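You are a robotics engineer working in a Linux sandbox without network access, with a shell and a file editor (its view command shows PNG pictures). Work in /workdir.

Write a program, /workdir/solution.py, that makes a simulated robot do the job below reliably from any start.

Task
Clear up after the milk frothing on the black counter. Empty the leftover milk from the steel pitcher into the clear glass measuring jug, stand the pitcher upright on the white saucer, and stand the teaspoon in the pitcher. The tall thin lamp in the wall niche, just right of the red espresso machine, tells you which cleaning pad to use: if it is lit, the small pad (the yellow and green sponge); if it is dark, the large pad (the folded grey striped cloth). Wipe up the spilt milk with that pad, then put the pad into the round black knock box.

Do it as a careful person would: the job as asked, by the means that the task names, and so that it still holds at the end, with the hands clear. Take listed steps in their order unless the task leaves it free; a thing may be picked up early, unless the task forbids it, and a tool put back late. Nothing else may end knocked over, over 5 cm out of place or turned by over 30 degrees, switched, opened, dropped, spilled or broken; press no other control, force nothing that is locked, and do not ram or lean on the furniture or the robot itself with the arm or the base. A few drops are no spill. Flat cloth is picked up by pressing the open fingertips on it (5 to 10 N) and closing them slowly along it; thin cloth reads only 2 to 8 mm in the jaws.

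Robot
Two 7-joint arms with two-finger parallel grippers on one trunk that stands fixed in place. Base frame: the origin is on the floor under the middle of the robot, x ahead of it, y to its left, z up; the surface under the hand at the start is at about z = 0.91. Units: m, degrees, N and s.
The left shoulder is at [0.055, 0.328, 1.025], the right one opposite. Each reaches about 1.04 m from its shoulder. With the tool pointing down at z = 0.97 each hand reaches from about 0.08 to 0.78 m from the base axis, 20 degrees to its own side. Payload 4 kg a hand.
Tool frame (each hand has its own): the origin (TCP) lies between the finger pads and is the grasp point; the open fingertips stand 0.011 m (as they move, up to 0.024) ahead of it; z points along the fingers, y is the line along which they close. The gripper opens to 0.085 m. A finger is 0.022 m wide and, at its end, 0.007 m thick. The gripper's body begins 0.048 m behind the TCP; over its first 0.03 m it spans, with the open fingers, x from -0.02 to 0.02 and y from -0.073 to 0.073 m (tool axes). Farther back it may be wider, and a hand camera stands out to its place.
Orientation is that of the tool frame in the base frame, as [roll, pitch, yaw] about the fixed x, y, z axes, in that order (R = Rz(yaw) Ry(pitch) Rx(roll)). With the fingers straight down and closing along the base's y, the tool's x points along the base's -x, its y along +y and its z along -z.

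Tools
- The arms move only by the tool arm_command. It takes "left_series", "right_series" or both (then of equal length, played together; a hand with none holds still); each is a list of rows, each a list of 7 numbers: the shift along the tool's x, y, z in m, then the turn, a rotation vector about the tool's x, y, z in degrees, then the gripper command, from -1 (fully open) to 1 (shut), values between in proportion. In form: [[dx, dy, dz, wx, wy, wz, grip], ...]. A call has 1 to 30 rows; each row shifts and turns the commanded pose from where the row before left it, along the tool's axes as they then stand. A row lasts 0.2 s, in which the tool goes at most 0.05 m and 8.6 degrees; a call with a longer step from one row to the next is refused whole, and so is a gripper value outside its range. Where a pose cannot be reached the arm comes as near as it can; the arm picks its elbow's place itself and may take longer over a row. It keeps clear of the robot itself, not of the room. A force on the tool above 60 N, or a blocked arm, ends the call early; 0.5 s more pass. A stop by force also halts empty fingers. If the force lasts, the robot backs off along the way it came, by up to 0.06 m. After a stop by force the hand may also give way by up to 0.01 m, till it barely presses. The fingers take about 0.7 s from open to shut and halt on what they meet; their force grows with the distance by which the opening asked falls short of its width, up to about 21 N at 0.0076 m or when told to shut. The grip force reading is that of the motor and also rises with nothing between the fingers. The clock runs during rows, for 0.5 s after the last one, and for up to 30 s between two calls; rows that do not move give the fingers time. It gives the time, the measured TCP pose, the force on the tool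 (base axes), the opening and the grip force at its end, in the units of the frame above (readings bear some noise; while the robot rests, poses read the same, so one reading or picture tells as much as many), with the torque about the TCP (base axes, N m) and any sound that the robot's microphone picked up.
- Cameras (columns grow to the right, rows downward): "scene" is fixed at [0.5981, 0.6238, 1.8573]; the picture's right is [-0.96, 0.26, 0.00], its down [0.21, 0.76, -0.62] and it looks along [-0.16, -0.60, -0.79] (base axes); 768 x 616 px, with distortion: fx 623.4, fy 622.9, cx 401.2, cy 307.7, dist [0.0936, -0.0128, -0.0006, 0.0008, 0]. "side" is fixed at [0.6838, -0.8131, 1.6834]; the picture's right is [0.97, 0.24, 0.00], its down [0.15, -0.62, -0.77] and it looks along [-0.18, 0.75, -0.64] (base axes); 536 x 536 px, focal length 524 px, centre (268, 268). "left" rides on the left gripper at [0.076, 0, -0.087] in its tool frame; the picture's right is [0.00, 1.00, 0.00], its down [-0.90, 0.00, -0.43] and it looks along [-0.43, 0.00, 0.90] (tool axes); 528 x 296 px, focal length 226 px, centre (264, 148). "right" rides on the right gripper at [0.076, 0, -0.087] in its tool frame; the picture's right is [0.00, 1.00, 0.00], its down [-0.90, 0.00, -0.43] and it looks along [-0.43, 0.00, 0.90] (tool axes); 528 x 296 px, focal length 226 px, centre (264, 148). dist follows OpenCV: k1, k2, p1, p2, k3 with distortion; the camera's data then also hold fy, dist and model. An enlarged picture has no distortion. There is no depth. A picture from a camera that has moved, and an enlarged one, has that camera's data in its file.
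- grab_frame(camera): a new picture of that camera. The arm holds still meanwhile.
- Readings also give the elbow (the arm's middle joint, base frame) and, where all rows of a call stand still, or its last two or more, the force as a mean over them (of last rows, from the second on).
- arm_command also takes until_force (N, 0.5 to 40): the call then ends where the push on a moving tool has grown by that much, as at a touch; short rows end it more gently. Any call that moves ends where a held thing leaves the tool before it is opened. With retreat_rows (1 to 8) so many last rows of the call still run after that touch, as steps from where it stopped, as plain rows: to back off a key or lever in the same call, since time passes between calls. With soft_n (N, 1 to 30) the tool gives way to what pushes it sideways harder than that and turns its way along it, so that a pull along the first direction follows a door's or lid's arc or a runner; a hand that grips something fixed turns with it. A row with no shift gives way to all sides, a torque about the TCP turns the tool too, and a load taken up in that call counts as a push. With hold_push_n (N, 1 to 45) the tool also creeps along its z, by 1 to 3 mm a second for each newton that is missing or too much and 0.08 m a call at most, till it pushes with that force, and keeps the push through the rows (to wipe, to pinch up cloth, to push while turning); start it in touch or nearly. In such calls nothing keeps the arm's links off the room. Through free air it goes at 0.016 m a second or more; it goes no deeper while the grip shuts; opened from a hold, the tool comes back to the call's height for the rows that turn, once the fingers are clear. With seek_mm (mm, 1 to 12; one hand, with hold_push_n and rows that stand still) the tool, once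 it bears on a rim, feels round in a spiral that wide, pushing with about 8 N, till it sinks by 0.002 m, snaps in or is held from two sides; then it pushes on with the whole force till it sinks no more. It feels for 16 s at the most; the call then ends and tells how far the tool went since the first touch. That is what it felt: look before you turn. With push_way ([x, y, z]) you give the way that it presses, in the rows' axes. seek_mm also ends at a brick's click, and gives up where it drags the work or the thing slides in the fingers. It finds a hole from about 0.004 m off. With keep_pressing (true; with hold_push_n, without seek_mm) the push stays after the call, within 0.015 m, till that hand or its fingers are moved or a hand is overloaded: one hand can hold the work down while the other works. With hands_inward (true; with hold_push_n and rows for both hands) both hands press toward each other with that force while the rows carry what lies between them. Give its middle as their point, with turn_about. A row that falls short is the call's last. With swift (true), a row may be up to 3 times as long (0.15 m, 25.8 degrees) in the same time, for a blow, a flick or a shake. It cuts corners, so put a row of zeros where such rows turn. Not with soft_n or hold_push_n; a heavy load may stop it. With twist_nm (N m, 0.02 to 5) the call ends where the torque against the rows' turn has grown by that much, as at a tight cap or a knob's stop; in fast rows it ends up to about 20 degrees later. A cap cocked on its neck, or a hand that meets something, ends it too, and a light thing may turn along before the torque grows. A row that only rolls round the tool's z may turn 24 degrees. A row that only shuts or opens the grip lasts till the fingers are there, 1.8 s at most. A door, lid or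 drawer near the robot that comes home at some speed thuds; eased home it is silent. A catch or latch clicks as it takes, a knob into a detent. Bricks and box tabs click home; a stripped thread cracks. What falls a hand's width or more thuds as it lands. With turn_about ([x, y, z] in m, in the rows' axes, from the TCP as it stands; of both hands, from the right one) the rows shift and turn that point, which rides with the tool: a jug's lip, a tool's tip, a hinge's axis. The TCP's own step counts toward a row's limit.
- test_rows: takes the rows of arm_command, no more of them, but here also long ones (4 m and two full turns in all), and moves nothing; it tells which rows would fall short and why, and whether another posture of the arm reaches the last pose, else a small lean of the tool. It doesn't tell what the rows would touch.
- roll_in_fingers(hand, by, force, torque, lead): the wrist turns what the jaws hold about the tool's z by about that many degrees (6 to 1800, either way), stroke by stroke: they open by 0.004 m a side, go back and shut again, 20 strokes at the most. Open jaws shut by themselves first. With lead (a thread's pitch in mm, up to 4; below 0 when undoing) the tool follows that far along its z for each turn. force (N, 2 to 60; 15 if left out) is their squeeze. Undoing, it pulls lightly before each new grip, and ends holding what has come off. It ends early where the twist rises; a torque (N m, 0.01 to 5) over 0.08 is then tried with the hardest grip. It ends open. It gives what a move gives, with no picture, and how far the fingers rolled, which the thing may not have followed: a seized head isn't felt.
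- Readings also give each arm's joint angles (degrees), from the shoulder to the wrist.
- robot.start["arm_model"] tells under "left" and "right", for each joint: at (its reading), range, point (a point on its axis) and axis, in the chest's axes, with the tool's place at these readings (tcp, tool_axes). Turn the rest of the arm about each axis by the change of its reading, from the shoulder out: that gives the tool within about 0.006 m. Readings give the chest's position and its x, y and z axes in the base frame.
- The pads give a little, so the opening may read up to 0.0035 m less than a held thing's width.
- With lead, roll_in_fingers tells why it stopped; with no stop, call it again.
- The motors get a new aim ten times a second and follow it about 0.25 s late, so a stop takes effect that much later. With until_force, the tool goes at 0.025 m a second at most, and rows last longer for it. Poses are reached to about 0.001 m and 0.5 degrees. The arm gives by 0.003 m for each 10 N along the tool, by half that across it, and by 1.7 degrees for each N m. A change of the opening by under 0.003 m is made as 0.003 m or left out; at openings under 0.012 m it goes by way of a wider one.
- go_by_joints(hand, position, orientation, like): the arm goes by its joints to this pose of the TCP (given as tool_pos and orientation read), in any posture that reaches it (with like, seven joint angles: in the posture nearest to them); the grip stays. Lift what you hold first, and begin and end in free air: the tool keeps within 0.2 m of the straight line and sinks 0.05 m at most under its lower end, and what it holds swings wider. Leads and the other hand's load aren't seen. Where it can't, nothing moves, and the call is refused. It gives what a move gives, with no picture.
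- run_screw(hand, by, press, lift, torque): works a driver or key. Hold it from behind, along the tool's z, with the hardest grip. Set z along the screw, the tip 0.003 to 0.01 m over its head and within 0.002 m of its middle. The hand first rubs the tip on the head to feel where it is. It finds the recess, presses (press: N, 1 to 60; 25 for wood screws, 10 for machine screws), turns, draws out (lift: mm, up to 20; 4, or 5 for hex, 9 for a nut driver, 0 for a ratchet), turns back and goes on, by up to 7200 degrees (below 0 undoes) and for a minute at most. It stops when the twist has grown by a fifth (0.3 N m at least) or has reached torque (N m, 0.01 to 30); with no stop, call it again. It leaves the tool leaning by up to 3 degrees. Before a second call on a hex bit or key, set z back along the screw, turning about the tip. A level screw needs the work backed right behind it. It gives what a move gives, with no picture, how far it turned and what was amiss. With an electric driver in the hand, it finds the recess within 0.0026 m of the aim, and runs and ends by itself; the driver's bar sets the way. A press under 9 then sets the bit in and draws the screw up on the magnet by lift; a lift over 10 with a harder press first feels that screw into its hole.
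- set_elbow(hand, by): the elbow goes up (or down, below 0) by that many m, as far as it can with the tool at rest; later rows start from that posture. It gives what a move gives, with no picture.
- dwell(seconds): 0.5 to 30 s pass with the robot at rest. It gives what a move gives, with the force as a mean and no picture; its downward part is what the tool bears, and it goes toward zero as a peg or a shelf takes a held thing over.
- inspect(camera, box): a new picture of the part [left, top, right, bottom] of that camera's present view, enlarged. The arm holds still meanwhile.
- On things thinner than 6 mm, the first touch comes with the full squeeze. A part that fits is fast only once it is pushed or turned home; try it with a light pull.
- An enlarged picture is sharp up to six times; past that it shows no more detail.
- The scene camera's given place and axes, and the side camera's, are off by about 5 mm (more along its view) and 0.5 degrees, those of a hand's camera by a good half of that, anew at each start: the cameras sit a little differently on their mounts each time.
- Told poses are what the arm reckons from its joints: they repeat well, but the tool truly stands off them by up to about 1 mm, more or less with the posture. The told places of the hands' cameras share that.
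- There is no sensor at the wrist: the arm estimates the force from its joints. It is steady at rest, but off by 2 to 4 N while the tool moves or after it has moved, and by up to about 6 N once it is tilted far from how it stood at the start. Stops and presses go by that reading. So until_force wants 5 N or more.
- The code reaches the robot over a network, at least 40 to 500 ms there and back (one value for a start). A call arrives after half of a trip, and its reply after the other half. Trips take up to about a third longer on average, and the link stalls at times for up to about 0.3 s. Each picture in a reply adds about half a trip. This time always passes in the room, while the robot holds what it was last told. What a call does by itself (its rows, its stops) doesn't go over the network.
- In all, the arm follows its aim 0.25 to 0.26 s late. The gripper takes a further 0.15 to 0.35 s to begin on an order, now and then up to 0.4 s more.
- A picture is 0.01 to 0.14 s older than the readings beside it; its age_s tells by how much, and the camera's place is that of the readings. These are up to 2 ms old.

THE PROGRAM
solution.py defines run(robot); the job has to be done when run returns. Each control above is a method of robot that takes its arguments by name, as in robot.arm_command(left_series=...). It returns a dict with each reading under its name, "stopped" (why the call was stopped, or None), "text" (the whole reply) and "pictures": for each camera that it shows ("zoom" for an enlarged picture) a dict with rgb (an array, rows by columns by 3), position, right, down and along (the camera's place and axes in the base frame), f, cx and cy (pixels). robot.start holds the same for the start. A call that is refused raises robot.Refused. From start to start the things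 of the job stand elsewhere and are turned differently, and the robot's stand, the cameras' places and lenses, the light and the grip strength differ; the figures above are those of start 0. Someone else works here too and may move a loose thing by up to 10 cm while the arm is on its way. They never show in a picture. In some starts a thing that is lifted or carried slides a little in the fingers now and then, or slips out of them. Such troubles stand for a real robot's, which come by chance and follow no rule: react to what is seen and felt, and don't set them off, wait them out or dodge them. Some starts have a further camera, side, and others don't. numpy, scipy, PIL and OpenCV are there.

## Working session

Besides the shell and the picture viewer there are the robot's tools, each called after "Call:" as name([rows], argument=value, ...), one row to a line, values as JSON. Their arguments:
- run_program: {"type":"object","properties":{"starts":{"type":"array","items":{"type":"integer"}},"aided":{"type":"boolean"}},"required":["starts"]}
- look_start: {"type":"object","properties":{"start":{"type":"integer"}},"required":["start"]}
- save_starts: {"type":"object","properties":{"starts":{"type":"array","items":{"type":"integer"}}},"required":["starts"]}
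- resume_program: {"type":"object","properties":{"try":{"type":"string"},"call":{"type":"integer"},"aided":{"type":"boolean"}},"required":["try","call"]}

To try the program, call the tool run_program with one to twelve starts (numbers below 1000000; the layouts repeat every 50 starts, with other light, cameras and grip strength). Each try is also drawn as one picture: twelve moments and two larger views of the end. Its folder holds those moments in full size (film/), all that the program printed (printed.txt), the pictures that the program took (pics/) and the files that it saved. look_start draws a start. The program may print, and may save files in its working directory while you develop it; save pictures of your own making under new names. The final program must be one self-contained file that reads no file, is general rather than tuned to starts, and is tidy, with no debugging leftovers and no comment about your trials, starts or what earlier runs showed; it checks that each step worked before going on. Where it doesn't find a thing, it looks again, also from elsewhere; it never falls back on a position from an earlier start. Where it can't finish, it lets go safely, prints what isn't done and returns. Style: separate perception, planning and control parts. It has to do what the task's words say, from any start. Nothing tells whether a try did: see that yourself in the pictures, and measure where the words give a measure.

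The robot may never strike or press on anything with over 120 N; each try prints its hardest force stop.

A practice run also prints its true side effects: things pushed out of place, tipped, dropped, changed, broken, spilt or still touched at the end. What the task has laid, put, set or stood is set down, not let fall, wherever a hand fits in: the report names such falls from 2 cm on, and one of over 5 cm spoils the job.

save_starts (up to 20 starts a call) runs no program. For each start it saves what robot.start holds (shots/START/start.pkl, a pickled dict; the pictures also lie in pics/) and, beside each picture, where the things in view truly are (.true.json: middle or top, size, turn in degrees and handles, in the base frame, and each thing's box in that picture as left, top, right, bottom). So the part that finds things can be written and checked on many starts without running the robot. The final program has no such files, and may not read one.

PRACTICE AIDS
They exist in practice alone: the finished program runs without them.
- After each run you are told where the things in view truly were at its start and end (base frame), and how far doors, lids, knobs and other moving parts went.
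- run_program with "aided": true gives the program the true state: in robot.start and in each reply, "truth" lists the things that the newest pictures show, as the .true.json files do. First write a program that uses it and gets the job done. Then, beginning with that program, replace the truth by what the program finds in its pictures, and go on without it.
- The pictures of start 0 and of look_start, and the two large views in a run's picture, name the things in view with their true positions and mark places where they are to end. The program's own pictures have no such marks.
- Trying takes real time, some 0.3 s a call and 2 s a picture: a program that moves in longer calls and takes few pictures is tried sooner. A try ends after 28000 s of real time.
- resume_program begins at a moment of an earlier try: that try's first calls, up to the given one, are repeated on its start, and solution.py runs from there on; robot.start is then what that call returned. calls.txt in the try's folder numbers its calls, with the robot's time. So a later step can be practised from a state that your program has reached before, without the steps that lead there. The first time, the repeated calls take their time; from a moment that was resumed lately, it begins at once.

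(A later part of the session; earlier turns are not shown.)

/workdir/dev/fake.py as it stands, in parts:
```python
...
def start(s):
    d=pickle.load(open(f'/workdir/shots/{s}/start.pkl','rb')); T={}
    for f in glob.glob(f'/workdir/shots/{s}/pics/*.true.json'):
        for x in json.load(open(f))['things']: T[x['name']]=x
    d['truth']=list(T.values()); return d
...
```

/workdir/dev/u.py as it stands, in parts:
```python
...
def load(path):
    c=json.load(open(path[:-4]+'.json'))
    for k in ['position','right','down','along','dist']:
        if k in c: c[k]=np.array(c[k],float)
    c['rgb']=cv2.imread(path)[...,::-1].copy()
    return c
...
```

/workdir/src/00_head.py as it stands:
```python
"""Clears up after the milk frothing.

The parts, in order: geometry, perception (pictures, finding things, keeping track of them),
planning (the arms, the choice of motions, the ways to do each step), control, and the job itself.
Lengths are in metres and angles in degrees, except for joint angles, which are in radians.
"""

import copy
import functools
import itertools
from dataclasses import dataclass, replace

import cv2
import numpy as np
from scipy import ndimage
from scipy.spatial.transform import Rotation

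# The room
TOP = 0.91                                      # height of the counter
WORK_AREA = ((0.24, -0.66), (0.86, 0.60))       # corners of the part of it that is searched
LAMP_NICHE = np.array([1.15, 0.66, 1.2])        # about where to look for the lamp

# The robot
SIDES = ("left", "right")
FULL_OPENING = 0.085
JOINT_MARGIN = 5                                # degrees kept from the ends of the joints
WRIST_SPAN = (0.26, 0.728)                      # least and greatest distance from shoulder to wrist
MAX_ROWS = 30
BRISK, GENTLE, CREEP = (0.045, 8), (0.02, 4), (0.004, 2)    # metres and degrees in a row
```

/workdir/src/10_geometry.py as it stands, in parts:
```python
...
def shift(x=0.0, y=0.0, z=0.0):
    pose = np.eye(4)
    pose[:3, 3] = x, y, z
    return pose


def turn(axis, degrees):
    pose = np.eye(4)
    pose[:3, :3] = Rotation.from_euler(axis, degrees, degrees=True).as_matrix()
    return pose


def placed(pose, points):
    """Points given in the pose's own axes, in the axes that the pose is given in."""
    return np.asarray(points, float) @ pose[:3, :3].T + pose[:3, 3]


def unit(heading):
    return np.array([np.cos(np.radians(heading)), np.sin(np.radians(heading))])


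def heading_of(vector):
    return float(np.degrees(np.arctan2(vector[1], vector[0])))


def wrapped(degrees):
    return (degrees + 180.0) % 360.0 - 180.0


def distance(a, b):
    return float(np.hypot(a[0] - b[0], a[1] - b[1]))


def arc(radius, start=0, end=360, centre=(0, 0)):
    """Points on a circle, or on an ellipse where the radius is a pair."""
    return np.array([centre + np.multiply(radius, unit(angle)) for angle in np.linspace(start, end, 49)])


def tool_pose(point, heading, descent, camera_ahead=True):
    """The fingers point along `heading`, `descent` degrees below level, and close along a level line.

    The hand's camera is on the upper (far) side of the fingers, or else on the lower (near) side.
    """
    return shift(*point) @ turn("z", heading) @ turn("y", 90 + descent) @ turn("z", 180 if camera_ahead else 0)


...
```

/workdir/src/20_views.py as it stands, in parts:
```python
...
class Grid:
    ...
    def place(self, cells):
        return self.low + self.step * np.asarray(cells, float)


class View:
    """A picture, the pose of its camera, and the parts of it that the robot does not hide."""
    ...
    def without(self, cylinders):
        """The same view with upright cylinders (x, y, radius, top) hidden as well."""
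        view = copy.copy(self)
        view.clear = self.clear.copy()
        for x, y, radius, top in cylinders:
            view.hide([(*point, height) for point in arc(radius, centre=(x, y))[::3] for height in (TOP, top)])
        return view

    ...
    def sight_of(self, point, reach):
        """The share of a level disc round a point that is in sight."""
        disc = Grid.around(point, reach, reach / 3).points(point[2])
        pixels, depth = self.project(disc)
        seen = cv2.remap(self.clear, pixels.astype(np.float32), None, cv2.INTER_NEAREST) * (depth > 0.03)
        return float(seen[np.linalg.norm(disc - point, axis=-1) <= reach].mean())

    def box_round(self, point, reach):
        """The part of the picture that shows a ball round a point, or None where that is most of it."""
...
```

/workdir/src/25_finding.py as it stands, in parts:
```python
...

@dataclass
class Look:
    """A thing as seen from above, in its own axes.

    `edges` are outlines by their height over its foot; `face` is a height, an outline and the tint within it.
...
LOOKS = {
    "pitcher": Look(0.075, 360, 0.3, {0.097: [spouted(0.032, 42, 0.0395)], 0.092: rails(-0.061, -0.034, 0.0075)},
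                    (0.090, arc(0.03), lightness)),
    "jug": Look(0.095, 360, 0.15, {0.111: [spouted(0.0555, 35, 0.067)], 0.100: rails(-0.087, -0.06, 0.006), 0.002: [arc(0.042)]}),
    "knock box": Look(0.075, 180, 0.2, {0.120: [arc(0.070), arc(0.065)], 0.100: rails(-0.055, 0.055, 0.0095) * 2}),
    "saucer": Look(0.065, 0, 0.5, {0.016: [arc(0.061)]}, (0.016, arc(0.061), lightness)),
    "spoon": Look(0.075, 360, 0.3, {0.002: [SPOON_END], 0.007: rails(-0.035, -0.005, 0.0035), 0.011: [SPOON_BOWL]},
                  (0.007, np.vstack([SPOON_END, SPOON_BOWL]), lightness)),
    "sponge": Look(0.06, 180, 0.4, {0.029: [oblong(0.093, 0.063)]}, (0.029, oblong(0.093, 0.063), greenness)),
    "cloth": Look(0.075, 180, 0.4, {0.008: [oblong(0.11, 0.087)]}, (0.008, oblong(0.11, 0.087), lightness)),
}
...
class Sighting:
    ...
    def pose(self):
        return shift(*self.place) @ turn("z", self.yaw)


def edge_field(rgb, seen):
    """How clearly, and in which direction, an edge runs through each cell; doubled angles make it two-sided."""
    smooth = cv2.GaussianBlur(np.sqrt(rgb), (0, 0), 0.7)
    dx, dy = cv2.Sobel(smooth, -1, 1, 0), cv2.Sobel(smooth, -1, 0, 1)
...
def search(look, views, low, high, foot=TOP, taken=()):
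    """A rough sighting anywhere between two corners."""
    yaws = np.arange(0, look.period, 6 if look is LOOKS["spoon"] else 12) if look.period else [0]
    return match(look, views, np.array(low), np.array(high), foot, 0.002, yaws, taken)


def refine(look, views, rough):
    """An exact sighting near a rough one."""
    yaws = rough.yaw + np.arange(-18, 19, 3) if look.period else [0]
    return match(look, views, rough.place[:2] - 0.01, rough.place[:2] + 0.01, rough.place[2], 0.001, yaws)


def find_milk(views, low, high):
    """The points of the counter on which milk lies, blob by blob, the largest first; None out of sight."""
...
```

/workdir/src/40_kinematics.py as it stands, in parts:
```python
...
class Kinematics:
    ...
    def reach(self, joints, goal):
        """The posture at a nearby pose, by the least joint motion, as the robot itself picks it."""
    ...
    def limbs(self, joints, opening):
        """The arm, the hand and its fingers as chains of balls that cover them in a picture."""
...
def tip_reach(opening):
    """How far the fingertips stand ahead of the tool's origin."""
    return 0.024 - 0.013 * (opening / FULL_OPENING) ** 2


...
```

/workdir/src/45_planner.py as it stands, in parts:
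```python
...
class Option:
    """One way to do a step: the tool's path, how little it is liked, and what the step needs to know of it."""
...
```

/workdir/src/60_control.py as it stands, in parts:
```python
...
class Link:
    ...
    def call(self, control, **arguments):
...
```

```bash
cd /workdir; cat > src/30_tracking.py <<'EOF'
# ---------------------------------------------------------------- perception: keeping track of things

class Eyes:
    """The cameras."""

    def __init__(self, link, arms):
        self.link, self.arms = link, arms
        pictures = link.robot.start["pictures"]
        self.mounts = {camera: np.eye(4) for camera in pictures}
        self.first = [self.view_of(camera, pictures[camera]) for camera in SIDES]

    def view_of(self, camera, picture):
        return View(camera, picture, self.mounts[camera], [limb for arm in self.arms for limb in arm.limbs()])

    def view(self, camera):
        return self.view_of(camera, self.link.call("grab_frame", camera=camera)["pictures"][camera])

    def views(self):
        return [self.view(camera) for camera in self.mounts]

    def close_up(self, view, point, reach):
        """An enlarged picture of a ball round a point, from a camera that still stands as in `view`."""
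        box = view.box_round(point, reach)
        if box is None:
            return view
        close = self.view_of(view.camera, self.link.call("inspect", camera=view.camera, box=box)["pictures"]["zoom"])
        close.counter_level = view.counter_level
        return close

    def close_ups(self, views, point, reach):
        """Enlarged pictures from the cameras that see most of a place."""
        sights = np.array([view.sight_of(point, reach) for view in views])
        chosen = [index for index in np.argsort(-sights)[:3] if sights[index] > max(0.6 * sights.max(), 0.2)]
        return [self.close_up(views[index], point, reach + 0.04) for index in chosen]


class Scene:
    """Where things stood when they were last seen."""

    def __init__(self, eyes):
        self.eyes = eyes
        self.things = {}                        # sightings of what stands by itself
        self.loose = set(LOOKS)                 # what should be standing by itself
        self.machine = None                     # the espresso machine's corner
        self.spill = np.zeros((0, 2))           # points with milk on them

    def remove(self, name):
        self.loose.discard(name)
        self.things.pop(name, None)

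    def expect(self, name, pose):
        """Notes where a thing has been left, till it is seen there."""
        self.loose.add(name)
        self.things[name] = Sighting(pose[:3, 3].copy(), heading_of(pose[:2, 0]), 0.0)

    def cylinders(self, without=()):
        """Upright cylinders (x, y, radius, top) that cover the things."""
        return [(*placed(thing.pose, (offset, 0, 0))[:2], radius, thing.place[2] + height)
                for name, thing in self.things.items() if name not in without for offset, radius, height in BULK[name]]

    def unblocked(self, views, name):
        """The views without the parts in which something taller stands before a flat thing."""
        if name in BULK and BULK[name][0][2] > 0.05:
            return views
        tall = [cylinder for cylinder in self.cylinders([name]) if cylinder[3] > TOP + 0.05]
        return [view.without(tall) for view in views]

    def seek(self, name, views, near=None):
        """The best match of a thing, anywhere or within an arm's nudge of a sighting; None out of sight."""
        views = self.unblocked(views, name)
        taken = [thing.place for other, thing in self.things.items() if other != name and abs(thing.place[2] - TOP) < 0.005]
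        if near is None:
            rough = search(LOOKS[name], views, *WORK_AREA, TOP, taken)
        else:
            rough = search(LOOKS[name], views, near.place[:2] - 0.125, near.place[:2] + 0.125, near.place[2], taken)
        return rough and refine(LOOKS[name], views, rough)

    def survey(self, views):
        """Finds what has not been found yet, and follows what is no longer at its place."""
        for name in sorted(self.loose, key=list(LOOKS).index):
            look, known = LOOKS[name], self.things.get(name)
            if known and max(view.sight_of(known.place, look.size) for view in self.unblocked(views, name)) < 0.6:
                continue
            found = self.seek(name, views, known)
            if found and found.score >= look.enough and (known is None or found.differs(known, look)):
                self.things[name] = found

    def sight(self, name):
        """Looks round, and then closely at one thing; gives its sighting, or None."""
        views, look = self.eyes.views(), LOOKS[name]
        self.survey(views)
        known = self.things.get(name)
        for near in [known, None] if known else [None]:
            rough = self.seek(name, views, near)
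            if rough is None:
                continue
            middle = rough.place + (0, 0, 0.8 * BULK[name][0][2])
            close = self.eyes.close_ups(self.unblocked(views, name), middle, look.size)
            found = close and refine(look, self.unblocked(close, name), rough)
            if found and found.score >= look.enough:
                if known and look.period == 180 and abs(wrapped(found.yaw - known.yaw)) > 90:
                    found.yaw = wrapped(found.yaw + 180)
                self.things[name] = found
                return found
        return None

    def find_spill(self):
        """Looks for the largest patch of milk on the open counter; tells whether there is one."""
        views = [view.without(self.cylinders()) for view in self.eyes.views()]
        low, high = np.array(WORK_AREA)
        blobs = find_milk(views, low, np.minimum(high, self.machine + (0.12, -0.05))) or []
        blobs = [blob for blob in blobs if len(blob) > 100]
        if blobs:
            self.spill = blobs[0]
        return bool(blobs)


EOF
cat > src/50_ways.py <<'EOF'
# ---------------------------------------------------------------- planning: the ways to do each step

def ring(radius, height, thickness):
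    return np.c_[arc(radius), np.tile((height, thickness), (49, 1))]


# Balls round each thing that is carried, in its own axes.
BALLS = {
    "pitcher": np.array([(0, 0, 0.025, 0.046), (0, 0, 0.07, 0.042), (-0.05, 0, 0.065, 0.03)]),
    "spoon": np.array([(x, 0, 0.007, 0.016) for x in np.linspace(-0.056, 0.056, 5)]),
    "sponge": np.array([(x, y, 0.015, 0.024) for x in (-0.029, 0, 0.029) for y in (-0.014, 0.014)]),
    "cloth": np.array([(0, 0, -0.005, 0.06)]),
}

# What a hand that reaches into a thing has to miss, as balls in that thing's axes.
WALLS = {
    "pitcher": np.vstack([ring(0.032, 0.095, 0.002), (-0.047, 0, 0.084, 0.011), (-0.061, 0, 0.076, 0.011), (0, 0, 0.04, 0.045)]),
    "knock box": np.vstack([ring(0.0675, height, 0.003) for height in (0.117, 0.1, 0.083, 0.066)]
                           + [[(x, 0, 0.1, 0.009) for x in np.linspace(-0.06, 0.06, 17)]]),
}


def furniture(machine):
    """Boxes round the espresso machine with its handles, the row of tools by the wall, the screen and the wall."""
    if machine is None:
        return [((0.2, -3, 0), (3, 3, TOP + 0.13))] + furniture(MACHINE_KEEP_OUT)
    x, y = machine
    return [((x - 0.03, y - 0.05, 0), (3, 3, 1.45)), ((x - 0.125, y + 0.125, 0), (3, 3, 1.45)),
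            ((x + 0.165, -3, 0), (3, 3, 1.005)), ((x + 0.075, -3, 1.36), (3, 3, 3)), ((x + 0.32, -3, 0), (3, 3, 3))]


def watching(side):
    """Poses out of the way, from which the hand's camera overlooks the counter."""
    sign = 1 if side == "left" else -1
    return [Option([tool_pose((0.40, sign * (0.37 + aside), 1.33), -15 * sign, 45 + steeper)], 5 * abs(aside) + 0.02 * steeper)
            for aside, steeper in itertools.product((0, 0.05, -0.05), (0, 15))]


def facing_lamp(attempt):
    """Poses from which the left hand's camera looks past the espresso machine into the niche."""
    point = np.array([0.45, 0.27, 1.28]) + attempt * np.array([0.03, -0.07, -0.01])
    return [Option([tool_pose(point, 25 + 4 * attempt, descent, False)], descent - 45) for descent in (45, 50)]


def overlooking(point, attempt):
    """Poses from which a hand's camera looks down on a point, from another side at each attempt."""
    liked = (0, 50, -50)[attempt % 3]
    return [Option([tool_pose(point, heading, descent) @ shift(z=-0.27)], 0.01 * (abs(heading - liked) + abs(descent - 55)))
            for heading, descent in itertools.product(range(-100, 101, 25), (40, 55, 70))]


def low_grip(x, height, descent, opening, camera_ahead):
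    """A grip that points along a thing's x axis and has the fingertips' lowest corner at (x, 0, height)."""
    return tool_pose((x, 0, height), 0, descent, camera_ahead) @ shift(0.011 if camera_ahead else -0.011, 0, -tip_reach(opening))


def grips(name):
    """The tool's poses in a thing's own axes by which it can be taken, each with its cost."""
    if name == "pitcher":                       # from the side, with one finger through the handle
        return [(tool_pose((0, 0, 0.060), side + skew, descent) @ shift(z=-0.005), 0.04 * abs(skew) + 0.015 * abs(descent - 20))
                for side, skew, descent in itertools.product((90, -90), (0, -12, 12), (20, 30, 38))]
    if name == "spoon":                         # by the handle, pointing toward the bowl
        return [(low_grip(-0.033, 0.0, descent, 0.0, ahead), 0.02 * abs(descent - 70))
                for descent, ahead in itertools.product((80, 70, 60), (True, False))]
    if name == "sponge":                        # across its width, behind the middle
        return [(turn("z", end) @ low_grip(-0.014, 0.004, descent, SQUEEZE["sponge"], ahead), 0.02 * (descent - 35) + 0.2 * (not ahead))
                for end, descent, ahead in itertools.product((0, 180), (35, 45, 55, 65), (True, False))]
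    return [(tool_pose((0, 0, 0.02), heading, 90), 0.0) for heading in (90, -90)]


def taking(name, thing):
    """In to a grip, and up."""
    for grip, cost in grips(name):
        pose = thing.pose @ grip
        standoff = shift(z=0.0 if name == "pitcher" else 0.04) @ pose @ shift(z=-0.085 if name == "pitcher" else -0.04)
        yield Option([standoff, pose, shift(z=0.14 if name == "pitcher" else 0.1) @ pose], cost, grip)


def pouring(jug, grip):
    """The pitcher tips about its lip, which comes down over the middle of the jug."""
    for heading in range(0, 360, 15):
        lip = jug.place[:2] - 0.012 * unit(heading)
        heights = jug.place[2] + 0.112 + np.interp(POUR_TILTS, (0, 45, 90, 120), (0.135, 0.08, 0.055, 0.05))
        yield Option([shift(*lip, height) @ turn("z", heading) @ turn("y", tilt) @ shift(-0.038, 0, -0.095) @ grip
                      for tilt, height in zip(POUR_TILTS, heights)])


def standing(place, grip):
    """Down onto a place, at any heading, and back out along the fingers."""
    for yaw in range(0, 360, 15):
        pose = shift(*place) @ turn("z", yaw) @ grip
        yield Option([shift(z=0.09) @ pose, shift(z=0.008) @ pose, shift(z=0.008) @ pose @ shift(z=-0.085)])


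def into_pitcher(pitcher, grip):
    """The spoon goes in bowl first, till it is just over the bottom; then the fingers draw back."""
    for heading, lean in itertools.product(range(0, 360, 20), (0, 8, 16)):
        axes = shift(*pitcher.place) @ turn("z", heading)
        spoon = shift(z=0.060) @ turn("y", 90 - lean) @ shift(-0.02, 0, -0.008) @ grip
        above = shift(-0.05 * np.sin(np.radians(lean)), 0, 0.13) @ spoon
        yield Option([axes @ above, axes @ spoon, shift(z=0.02) @ axes @ spoon @ shift(z=-0.06)], 0.01 * abs(lean - 8))


def wiping(spill, grip):
    """Down on the middle of the milk, to and fro across it in lanes, and up."""
    for heading, (margin, cost) in itertools.product(range(0, 360, 15), ((0.02, 0.0), (0.005, 0.5), (-0.01, 1.0))):
        local = spill @ turn("z", heading)[:2, :2]
        low, high = local.min(0), local.max(0)
        middle, (along, across) = (low + high) / 2, np.maximum((high - low) / 2 + (margin, margin - 0.025), (0.02, 0.008))
        lanes = np.linspace(-across, across, max(3, int(np.ceil(across / 0.015)) + 1))
        strokes = [(way * end * along, lane) for lane, way in zip(lanes, itertools.cycle((1, -1))) for end in (-1, 1)]
        poses = [turn("z", heading) @ shift(*(middle + stop), TOP) @ grip for stop in [(0, 0)] + strokes + [(0, 0)]]
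        yield Option([shift(z=0.08) @ poses[0]] + poses + [shift(z=0.14) @ poses[-1]], cost)


def into_box(box, name, grip):
    """The pad goes end first between the bar and the wall, as far down as the fingers reach."""
    for end, side, sway, lean, height in itertools.product((0, 180), (1, -1), (0, -20, 20), (0, 12, -12), (0.075, 0.09, 0.105, 0.12)):
        if name == "sponge":
            held = turn("y", 90 - lean) @ turn("z", 180 * (grip[0, 2] < 0)) @ shift(z=-0.0145) @ grip
        else:
            held = turn("y", -lean) @ shift(z=0.005) @ grip @ turn("z", 90)
        pose = box.pose @ turn("z", 90 + end) @ shift(side * 0.032, 0, height) @ turn("x", sway) @ held
        above = shift(z=0.215 - height) @ pose
        yield Option([above, pose, above], 12 * (height - 0.075) + 0.01 * abs(sway) + 0.012 * abs(lean))


EOF
python3 - <<'EOF'
import re
p='/workdir/src/25_finding.py'; s=open(p).read()
s=s.replace('''        return shift(*self.place) @ turn("z", self.yaw)
''','''        return shift(*self.place) @ turn("z", self.yaw)

    def differs(self, other, look):
        turned = look.period and abs(wrapped((self.yaw - other.yaw) * 360 / look.period)) * look.period / 360
        return distance(self.place, other.place) > 0.012 or turned > 20
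''')
s=s.replace('Look(0.075, 360, 0.3, {0.097','Look(0.075, 360, 0.4, {0.097').replace('Look(0.095, 360, 0.15','Look(0.095, 360, 0.26').replace('Look(0.075, 180, 0.2,','Look(0.075, 180, 0.4,').replace('Look(0.065, 0, 0.5','Look(0.065, 0, 0.62').replace('Look(0.075, 360, 0.3, {0.002','Look(0.075, 360, 0.42, {0.002').replace('Look(0.06, 180, 0.4','Look(0.06, 180, 0.45')
s=s.replace('''

@dataclass
class Sighting''','''
# Upright cylinders round each standing thing: offset along its own x axis, radius and height.
BULK = {
    "pitcher": [(0, 0.043, 0.098), (-0.057, 0.017, 0.096)],
    "jug": [(0, 0.058, 0.113), (0.045, 0.024, 0.113), (-0.075, 0.02, 0.108)],
    "knock box": [(0, 0.073, 0.121)],
    "saucer": [(0, 0.061, 0.019)],
    "spoon": [(offset, 0.024, 0.014) for offset in (0, -0.046, 0.046)],
    "sponge": [(offset, 0.042, 0.031) for offset in (-0.018, 0.018)],
    "cloth": [(offset, 0.062, 0.015) for offset in (-0.015, 0.015)],
}


@dataclass
class Sighting''')
open(p,'w').write(s)
p='/workdir/src/00_head.py'; s=open(p).read()
s=s.replace('''
# The robot
''','''MACHINE_KEEP_OUT = (0.6, 0.55)                  # the arms stay short of this corner till the machine is seen

# The robot
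''').replace('''# metres and degrees in a row
''','''# metres and degrees in a row

# The job
ATTEMPTS = 5                                    # at each step
POUR_TILTS = np.arange(0, 121, 10)
SQUEEZE = {"pitcher": 0.0, "spoon": 0.0, "sponge": 0.03, "cloth": 0.0}      # opening asked of the fingers
''')
open(p,'w').write(s)
EOF
python3 - <<'EOF'
import pickle
d=pickle.load(open('/workdir/shots/1/start.pkl','rb')); print([k for k in d]); print(d['text'][:300] if 'text' in d else None)
EOF
grep -h "open" runs/011_start4/printed.txt runs/012_start0/printed.txt runs/013_start0/printed.txt runs/014_start0/printed.txt | cut -c1-260 | head -30
```

```text
['stopped', 'text', 'time', 'left_tool_pos', 'left_orientation', 'left_force', 'left_wrist_torque', 'left_opening', 'left_grasp_force', 'left_joint angles', 'left_elbow', 'right_tool_pos', 'right_orientation', 'right_force', 'right_wrist_torque', 'right_opening', 'right_grasp_force', 'right_joint angles', 'right_elbow', 'chest position', 'chest axes', 'pictures', 'arm_model']
time: 0.0
left_tool_pos: [0.3455, 0.1485, 1.2736]
left_orientation: [180.0, 0.1, 179.9]
left_force: [0.0, 0.0, 0.0]
left_wrist_torque: [0.0, 0.0, 0.0]
left_opening: 0.0852
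left_grasp_force: 0.1
left_joint angles: [24.9, 8.2, -9.8, 55.2, 1.6, 116.7, 146.2]
left_elbow: [0.116, 0.31, 1.4411]
right_tool
 err 0.0002 0.3 t 25.6 right [0.5437, -0.0479, 0.9932] F [-1.4, 1.4, 4.4] M [0.12, 0.7, 0.0] open 0.0851 0.1  
 err 0.0003 0.5 t 27.4 right [0.6086, -0.0389, 0.9691] F [-2.1, -0.1, 4.1] M [0.22, 0.56, 0.09] open 0.0851 0.0  
dwell t 29.1 right [0.6086, -0.0392, 0.9693] F [-2.0, -0.3, 4.3] M [0.22, 0.6, 0.14] open 0.0851 0.0  
grip t 30.6 right [0.6085, -0.0391, 0.9694] F [-2.0, -0.1, 4.7] M [0.23, 0.63, 0.07] open 0.0781 26.4  
 err 0.0012 0.6 t 33.2 right [0.6094, -0.0397, 1.1198] F [-2.2, 1.8, 2.2] M [-0.03, 0.55, -0.37] open 0.0781 26.4  
dwell t 34.7 right [0.6094, -0.0396, 1.1188] F [-2.3, 1.7, 2.1] M [-0.03, 0.54, -0.37] open 0.0781 26.4  
 err 0.0008 0.4 t 38.0 right [0.7943, 0.0432, 1.1021] F [-3.3, -0.3, 1.4] M [-0.03, 0.39, -0.16] open 0.0781 26.6  
dwell t 39.5 right [0.794, 0.0432, 1.1021] F [-3.2, -0.6, 1.6] M [0.01, 0.39, -0.15] open 0.0781 26.5  
 err 0.0012 0.3 t 43.3 right [0.7888, 0.0554, 1.102] F [-4.2, -1.1, 0.1] M [0.07, 0.15, -0.24] open 0.0781 26.8  
dwell t 45.0 right [0.7889, 0.0554, 1.1025] F [-4.1, -1.2, 0.1] M [0.07, 0.16, -0.23] open 0.0781 26.3  
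 err 0.0006 0.1 t 47.4 right [0.7892, 0.0533, 1.1088] F [-4.2, 0.6, 0.4] M [-0.04, 0.25, -0.3] open 0.0781 26.7  
dwell t 49.1 right [0.7892, 0.0535, 1.1088] F [-4.0, 0.5, 0.5] M [-0.04, 0.26, -0.28] open 0.0781 25.9  
 err 0.0002 0.2 t 50.9 right [0.7908, 0.0508, 1.1116] F [-4.4, 0.1, 2.5] M [-0.18, 0.55, -0.36] open 0.0781 26.4  
dwell t 52.6 right [0.7907, 0.0512, 1.1116] F [-4.4, 0.1, 2.5] M [-0.19, 0.55, -0.35] open 0.0781 26.7  
 err 0.0003 0.5 t 54.4 right [0.7928, 0.0463, 1.1136] F [-4.7, 2.0, 1.4] M [-0.1, 0.38, -0.5] open 0.0781 26.6  
dwell t 56.1 right [0.7928, 0.0464, 1.1136] F [-4.7, 1.9, 1.6] M [-0.1, 0.38, -0.49] open 0.0781 26.9  
 err 0.0004 0.4 t 57.9 right [0.7946, 0.041, 1.1148] F [-4.8, -0.4, 1.9] M [0.05, 0.7, -0.35] open 0.0781 26.3  
dwell t 59.6 right [0.7946, 0.0409, 1.1152] F [-4.9, -0.3, 2.1] M [0.05, 0.71, -0.36] open 0.0781 26.2  
 err 0.0005 0.6 t 61.4 right [0.7974, 0.0341, 1.119] F [-4.9, 0.6, 2.3] M [-0.07, 0.57, -0.34] open 0.0781 25.3  
dwell t 63.1 right [0.7976, 0.0339, 1.1192] F [-4.9, 0.6, 2.3] M [-0.07, 0.57, -0.34] open 0.0781 26.3  
 err 0.0003 0.3 t 64.9 right [0.8011, 0.0272, 1.1222] F [-5.3, -0.3, 1.5] M [0.06, 0.73, -0.39] open 0.0781 26.0  
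dwell t 66.6 right [0.8011, 0.0271, 1.1223] F [-5.3, -0.3, 1.5] M [0.07, 0.73, -0.4] open 0.0781 26.1  
 err 0.0077 11.2 t 68.5 right [0.8013, 0.0245, 1.1279] F [-3.0, 9.8, -10.7] M [1.16, -0.34, -0.83] open 0.0781 26.4 stopped in row 4 (right hand): the arm was blocked (upper arm on something outside); the commanded pose is now the measured one 
dwell t 72.0 right [0.795, -0.0026, 1.2121] F [-7.4, -12.6, 28.1] M [-1.54, 2.62, 0.45] open 0.0781 25.9 stopped (right hand): the arm was blocked (upper arm on something outside); the commanded pose is now the measured one 
 err 0.1295 91.1 t 73.5 right [0.792, -0.003, 1.2224] F [-6.2, -12.3, 28.6] M [-1.59, 2.43, 0.41] open 0.0781 25.8 stopped in row 1 (right hand): the arm was blocked (upper arm on something outside); the commanded pose is now the measured one 
dwell t 74.2 right [0.7951, 0.0106, 1.1944] F [-3.9, 6.2, -8.7] M [0.92, 0.18, -0.28] open 0.0781 25.9 stopped (right hand): the arm was blocked (upper arm on something outside); the commanded pose is now the measured one 
 err 0.4256 90.5 t 76.3 right [0.7892, 0.0014, 1.2244] F [-2.2, 5.2, -6.3] M [0.89, 0.22, -0.09] open 0.0781 25.6 stopped in row 1 (right hand): the arm was blocked (upper arm on something outside); the commanded pose is now the measured one 
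 err 0.4432 87.0 t 77.9 right [0.7871, 0.0066, 1.2187] F [-2.1, 4.7, -9.4] M [1.04, -0.11, -0.09] open 0.0781 26.0 stopped in row 1 (right hand): the arm was blocked (upper arm on something outside); the commanded pose is now the measured one 
left_opening: 0.0851
right_opening: 0.0781
```

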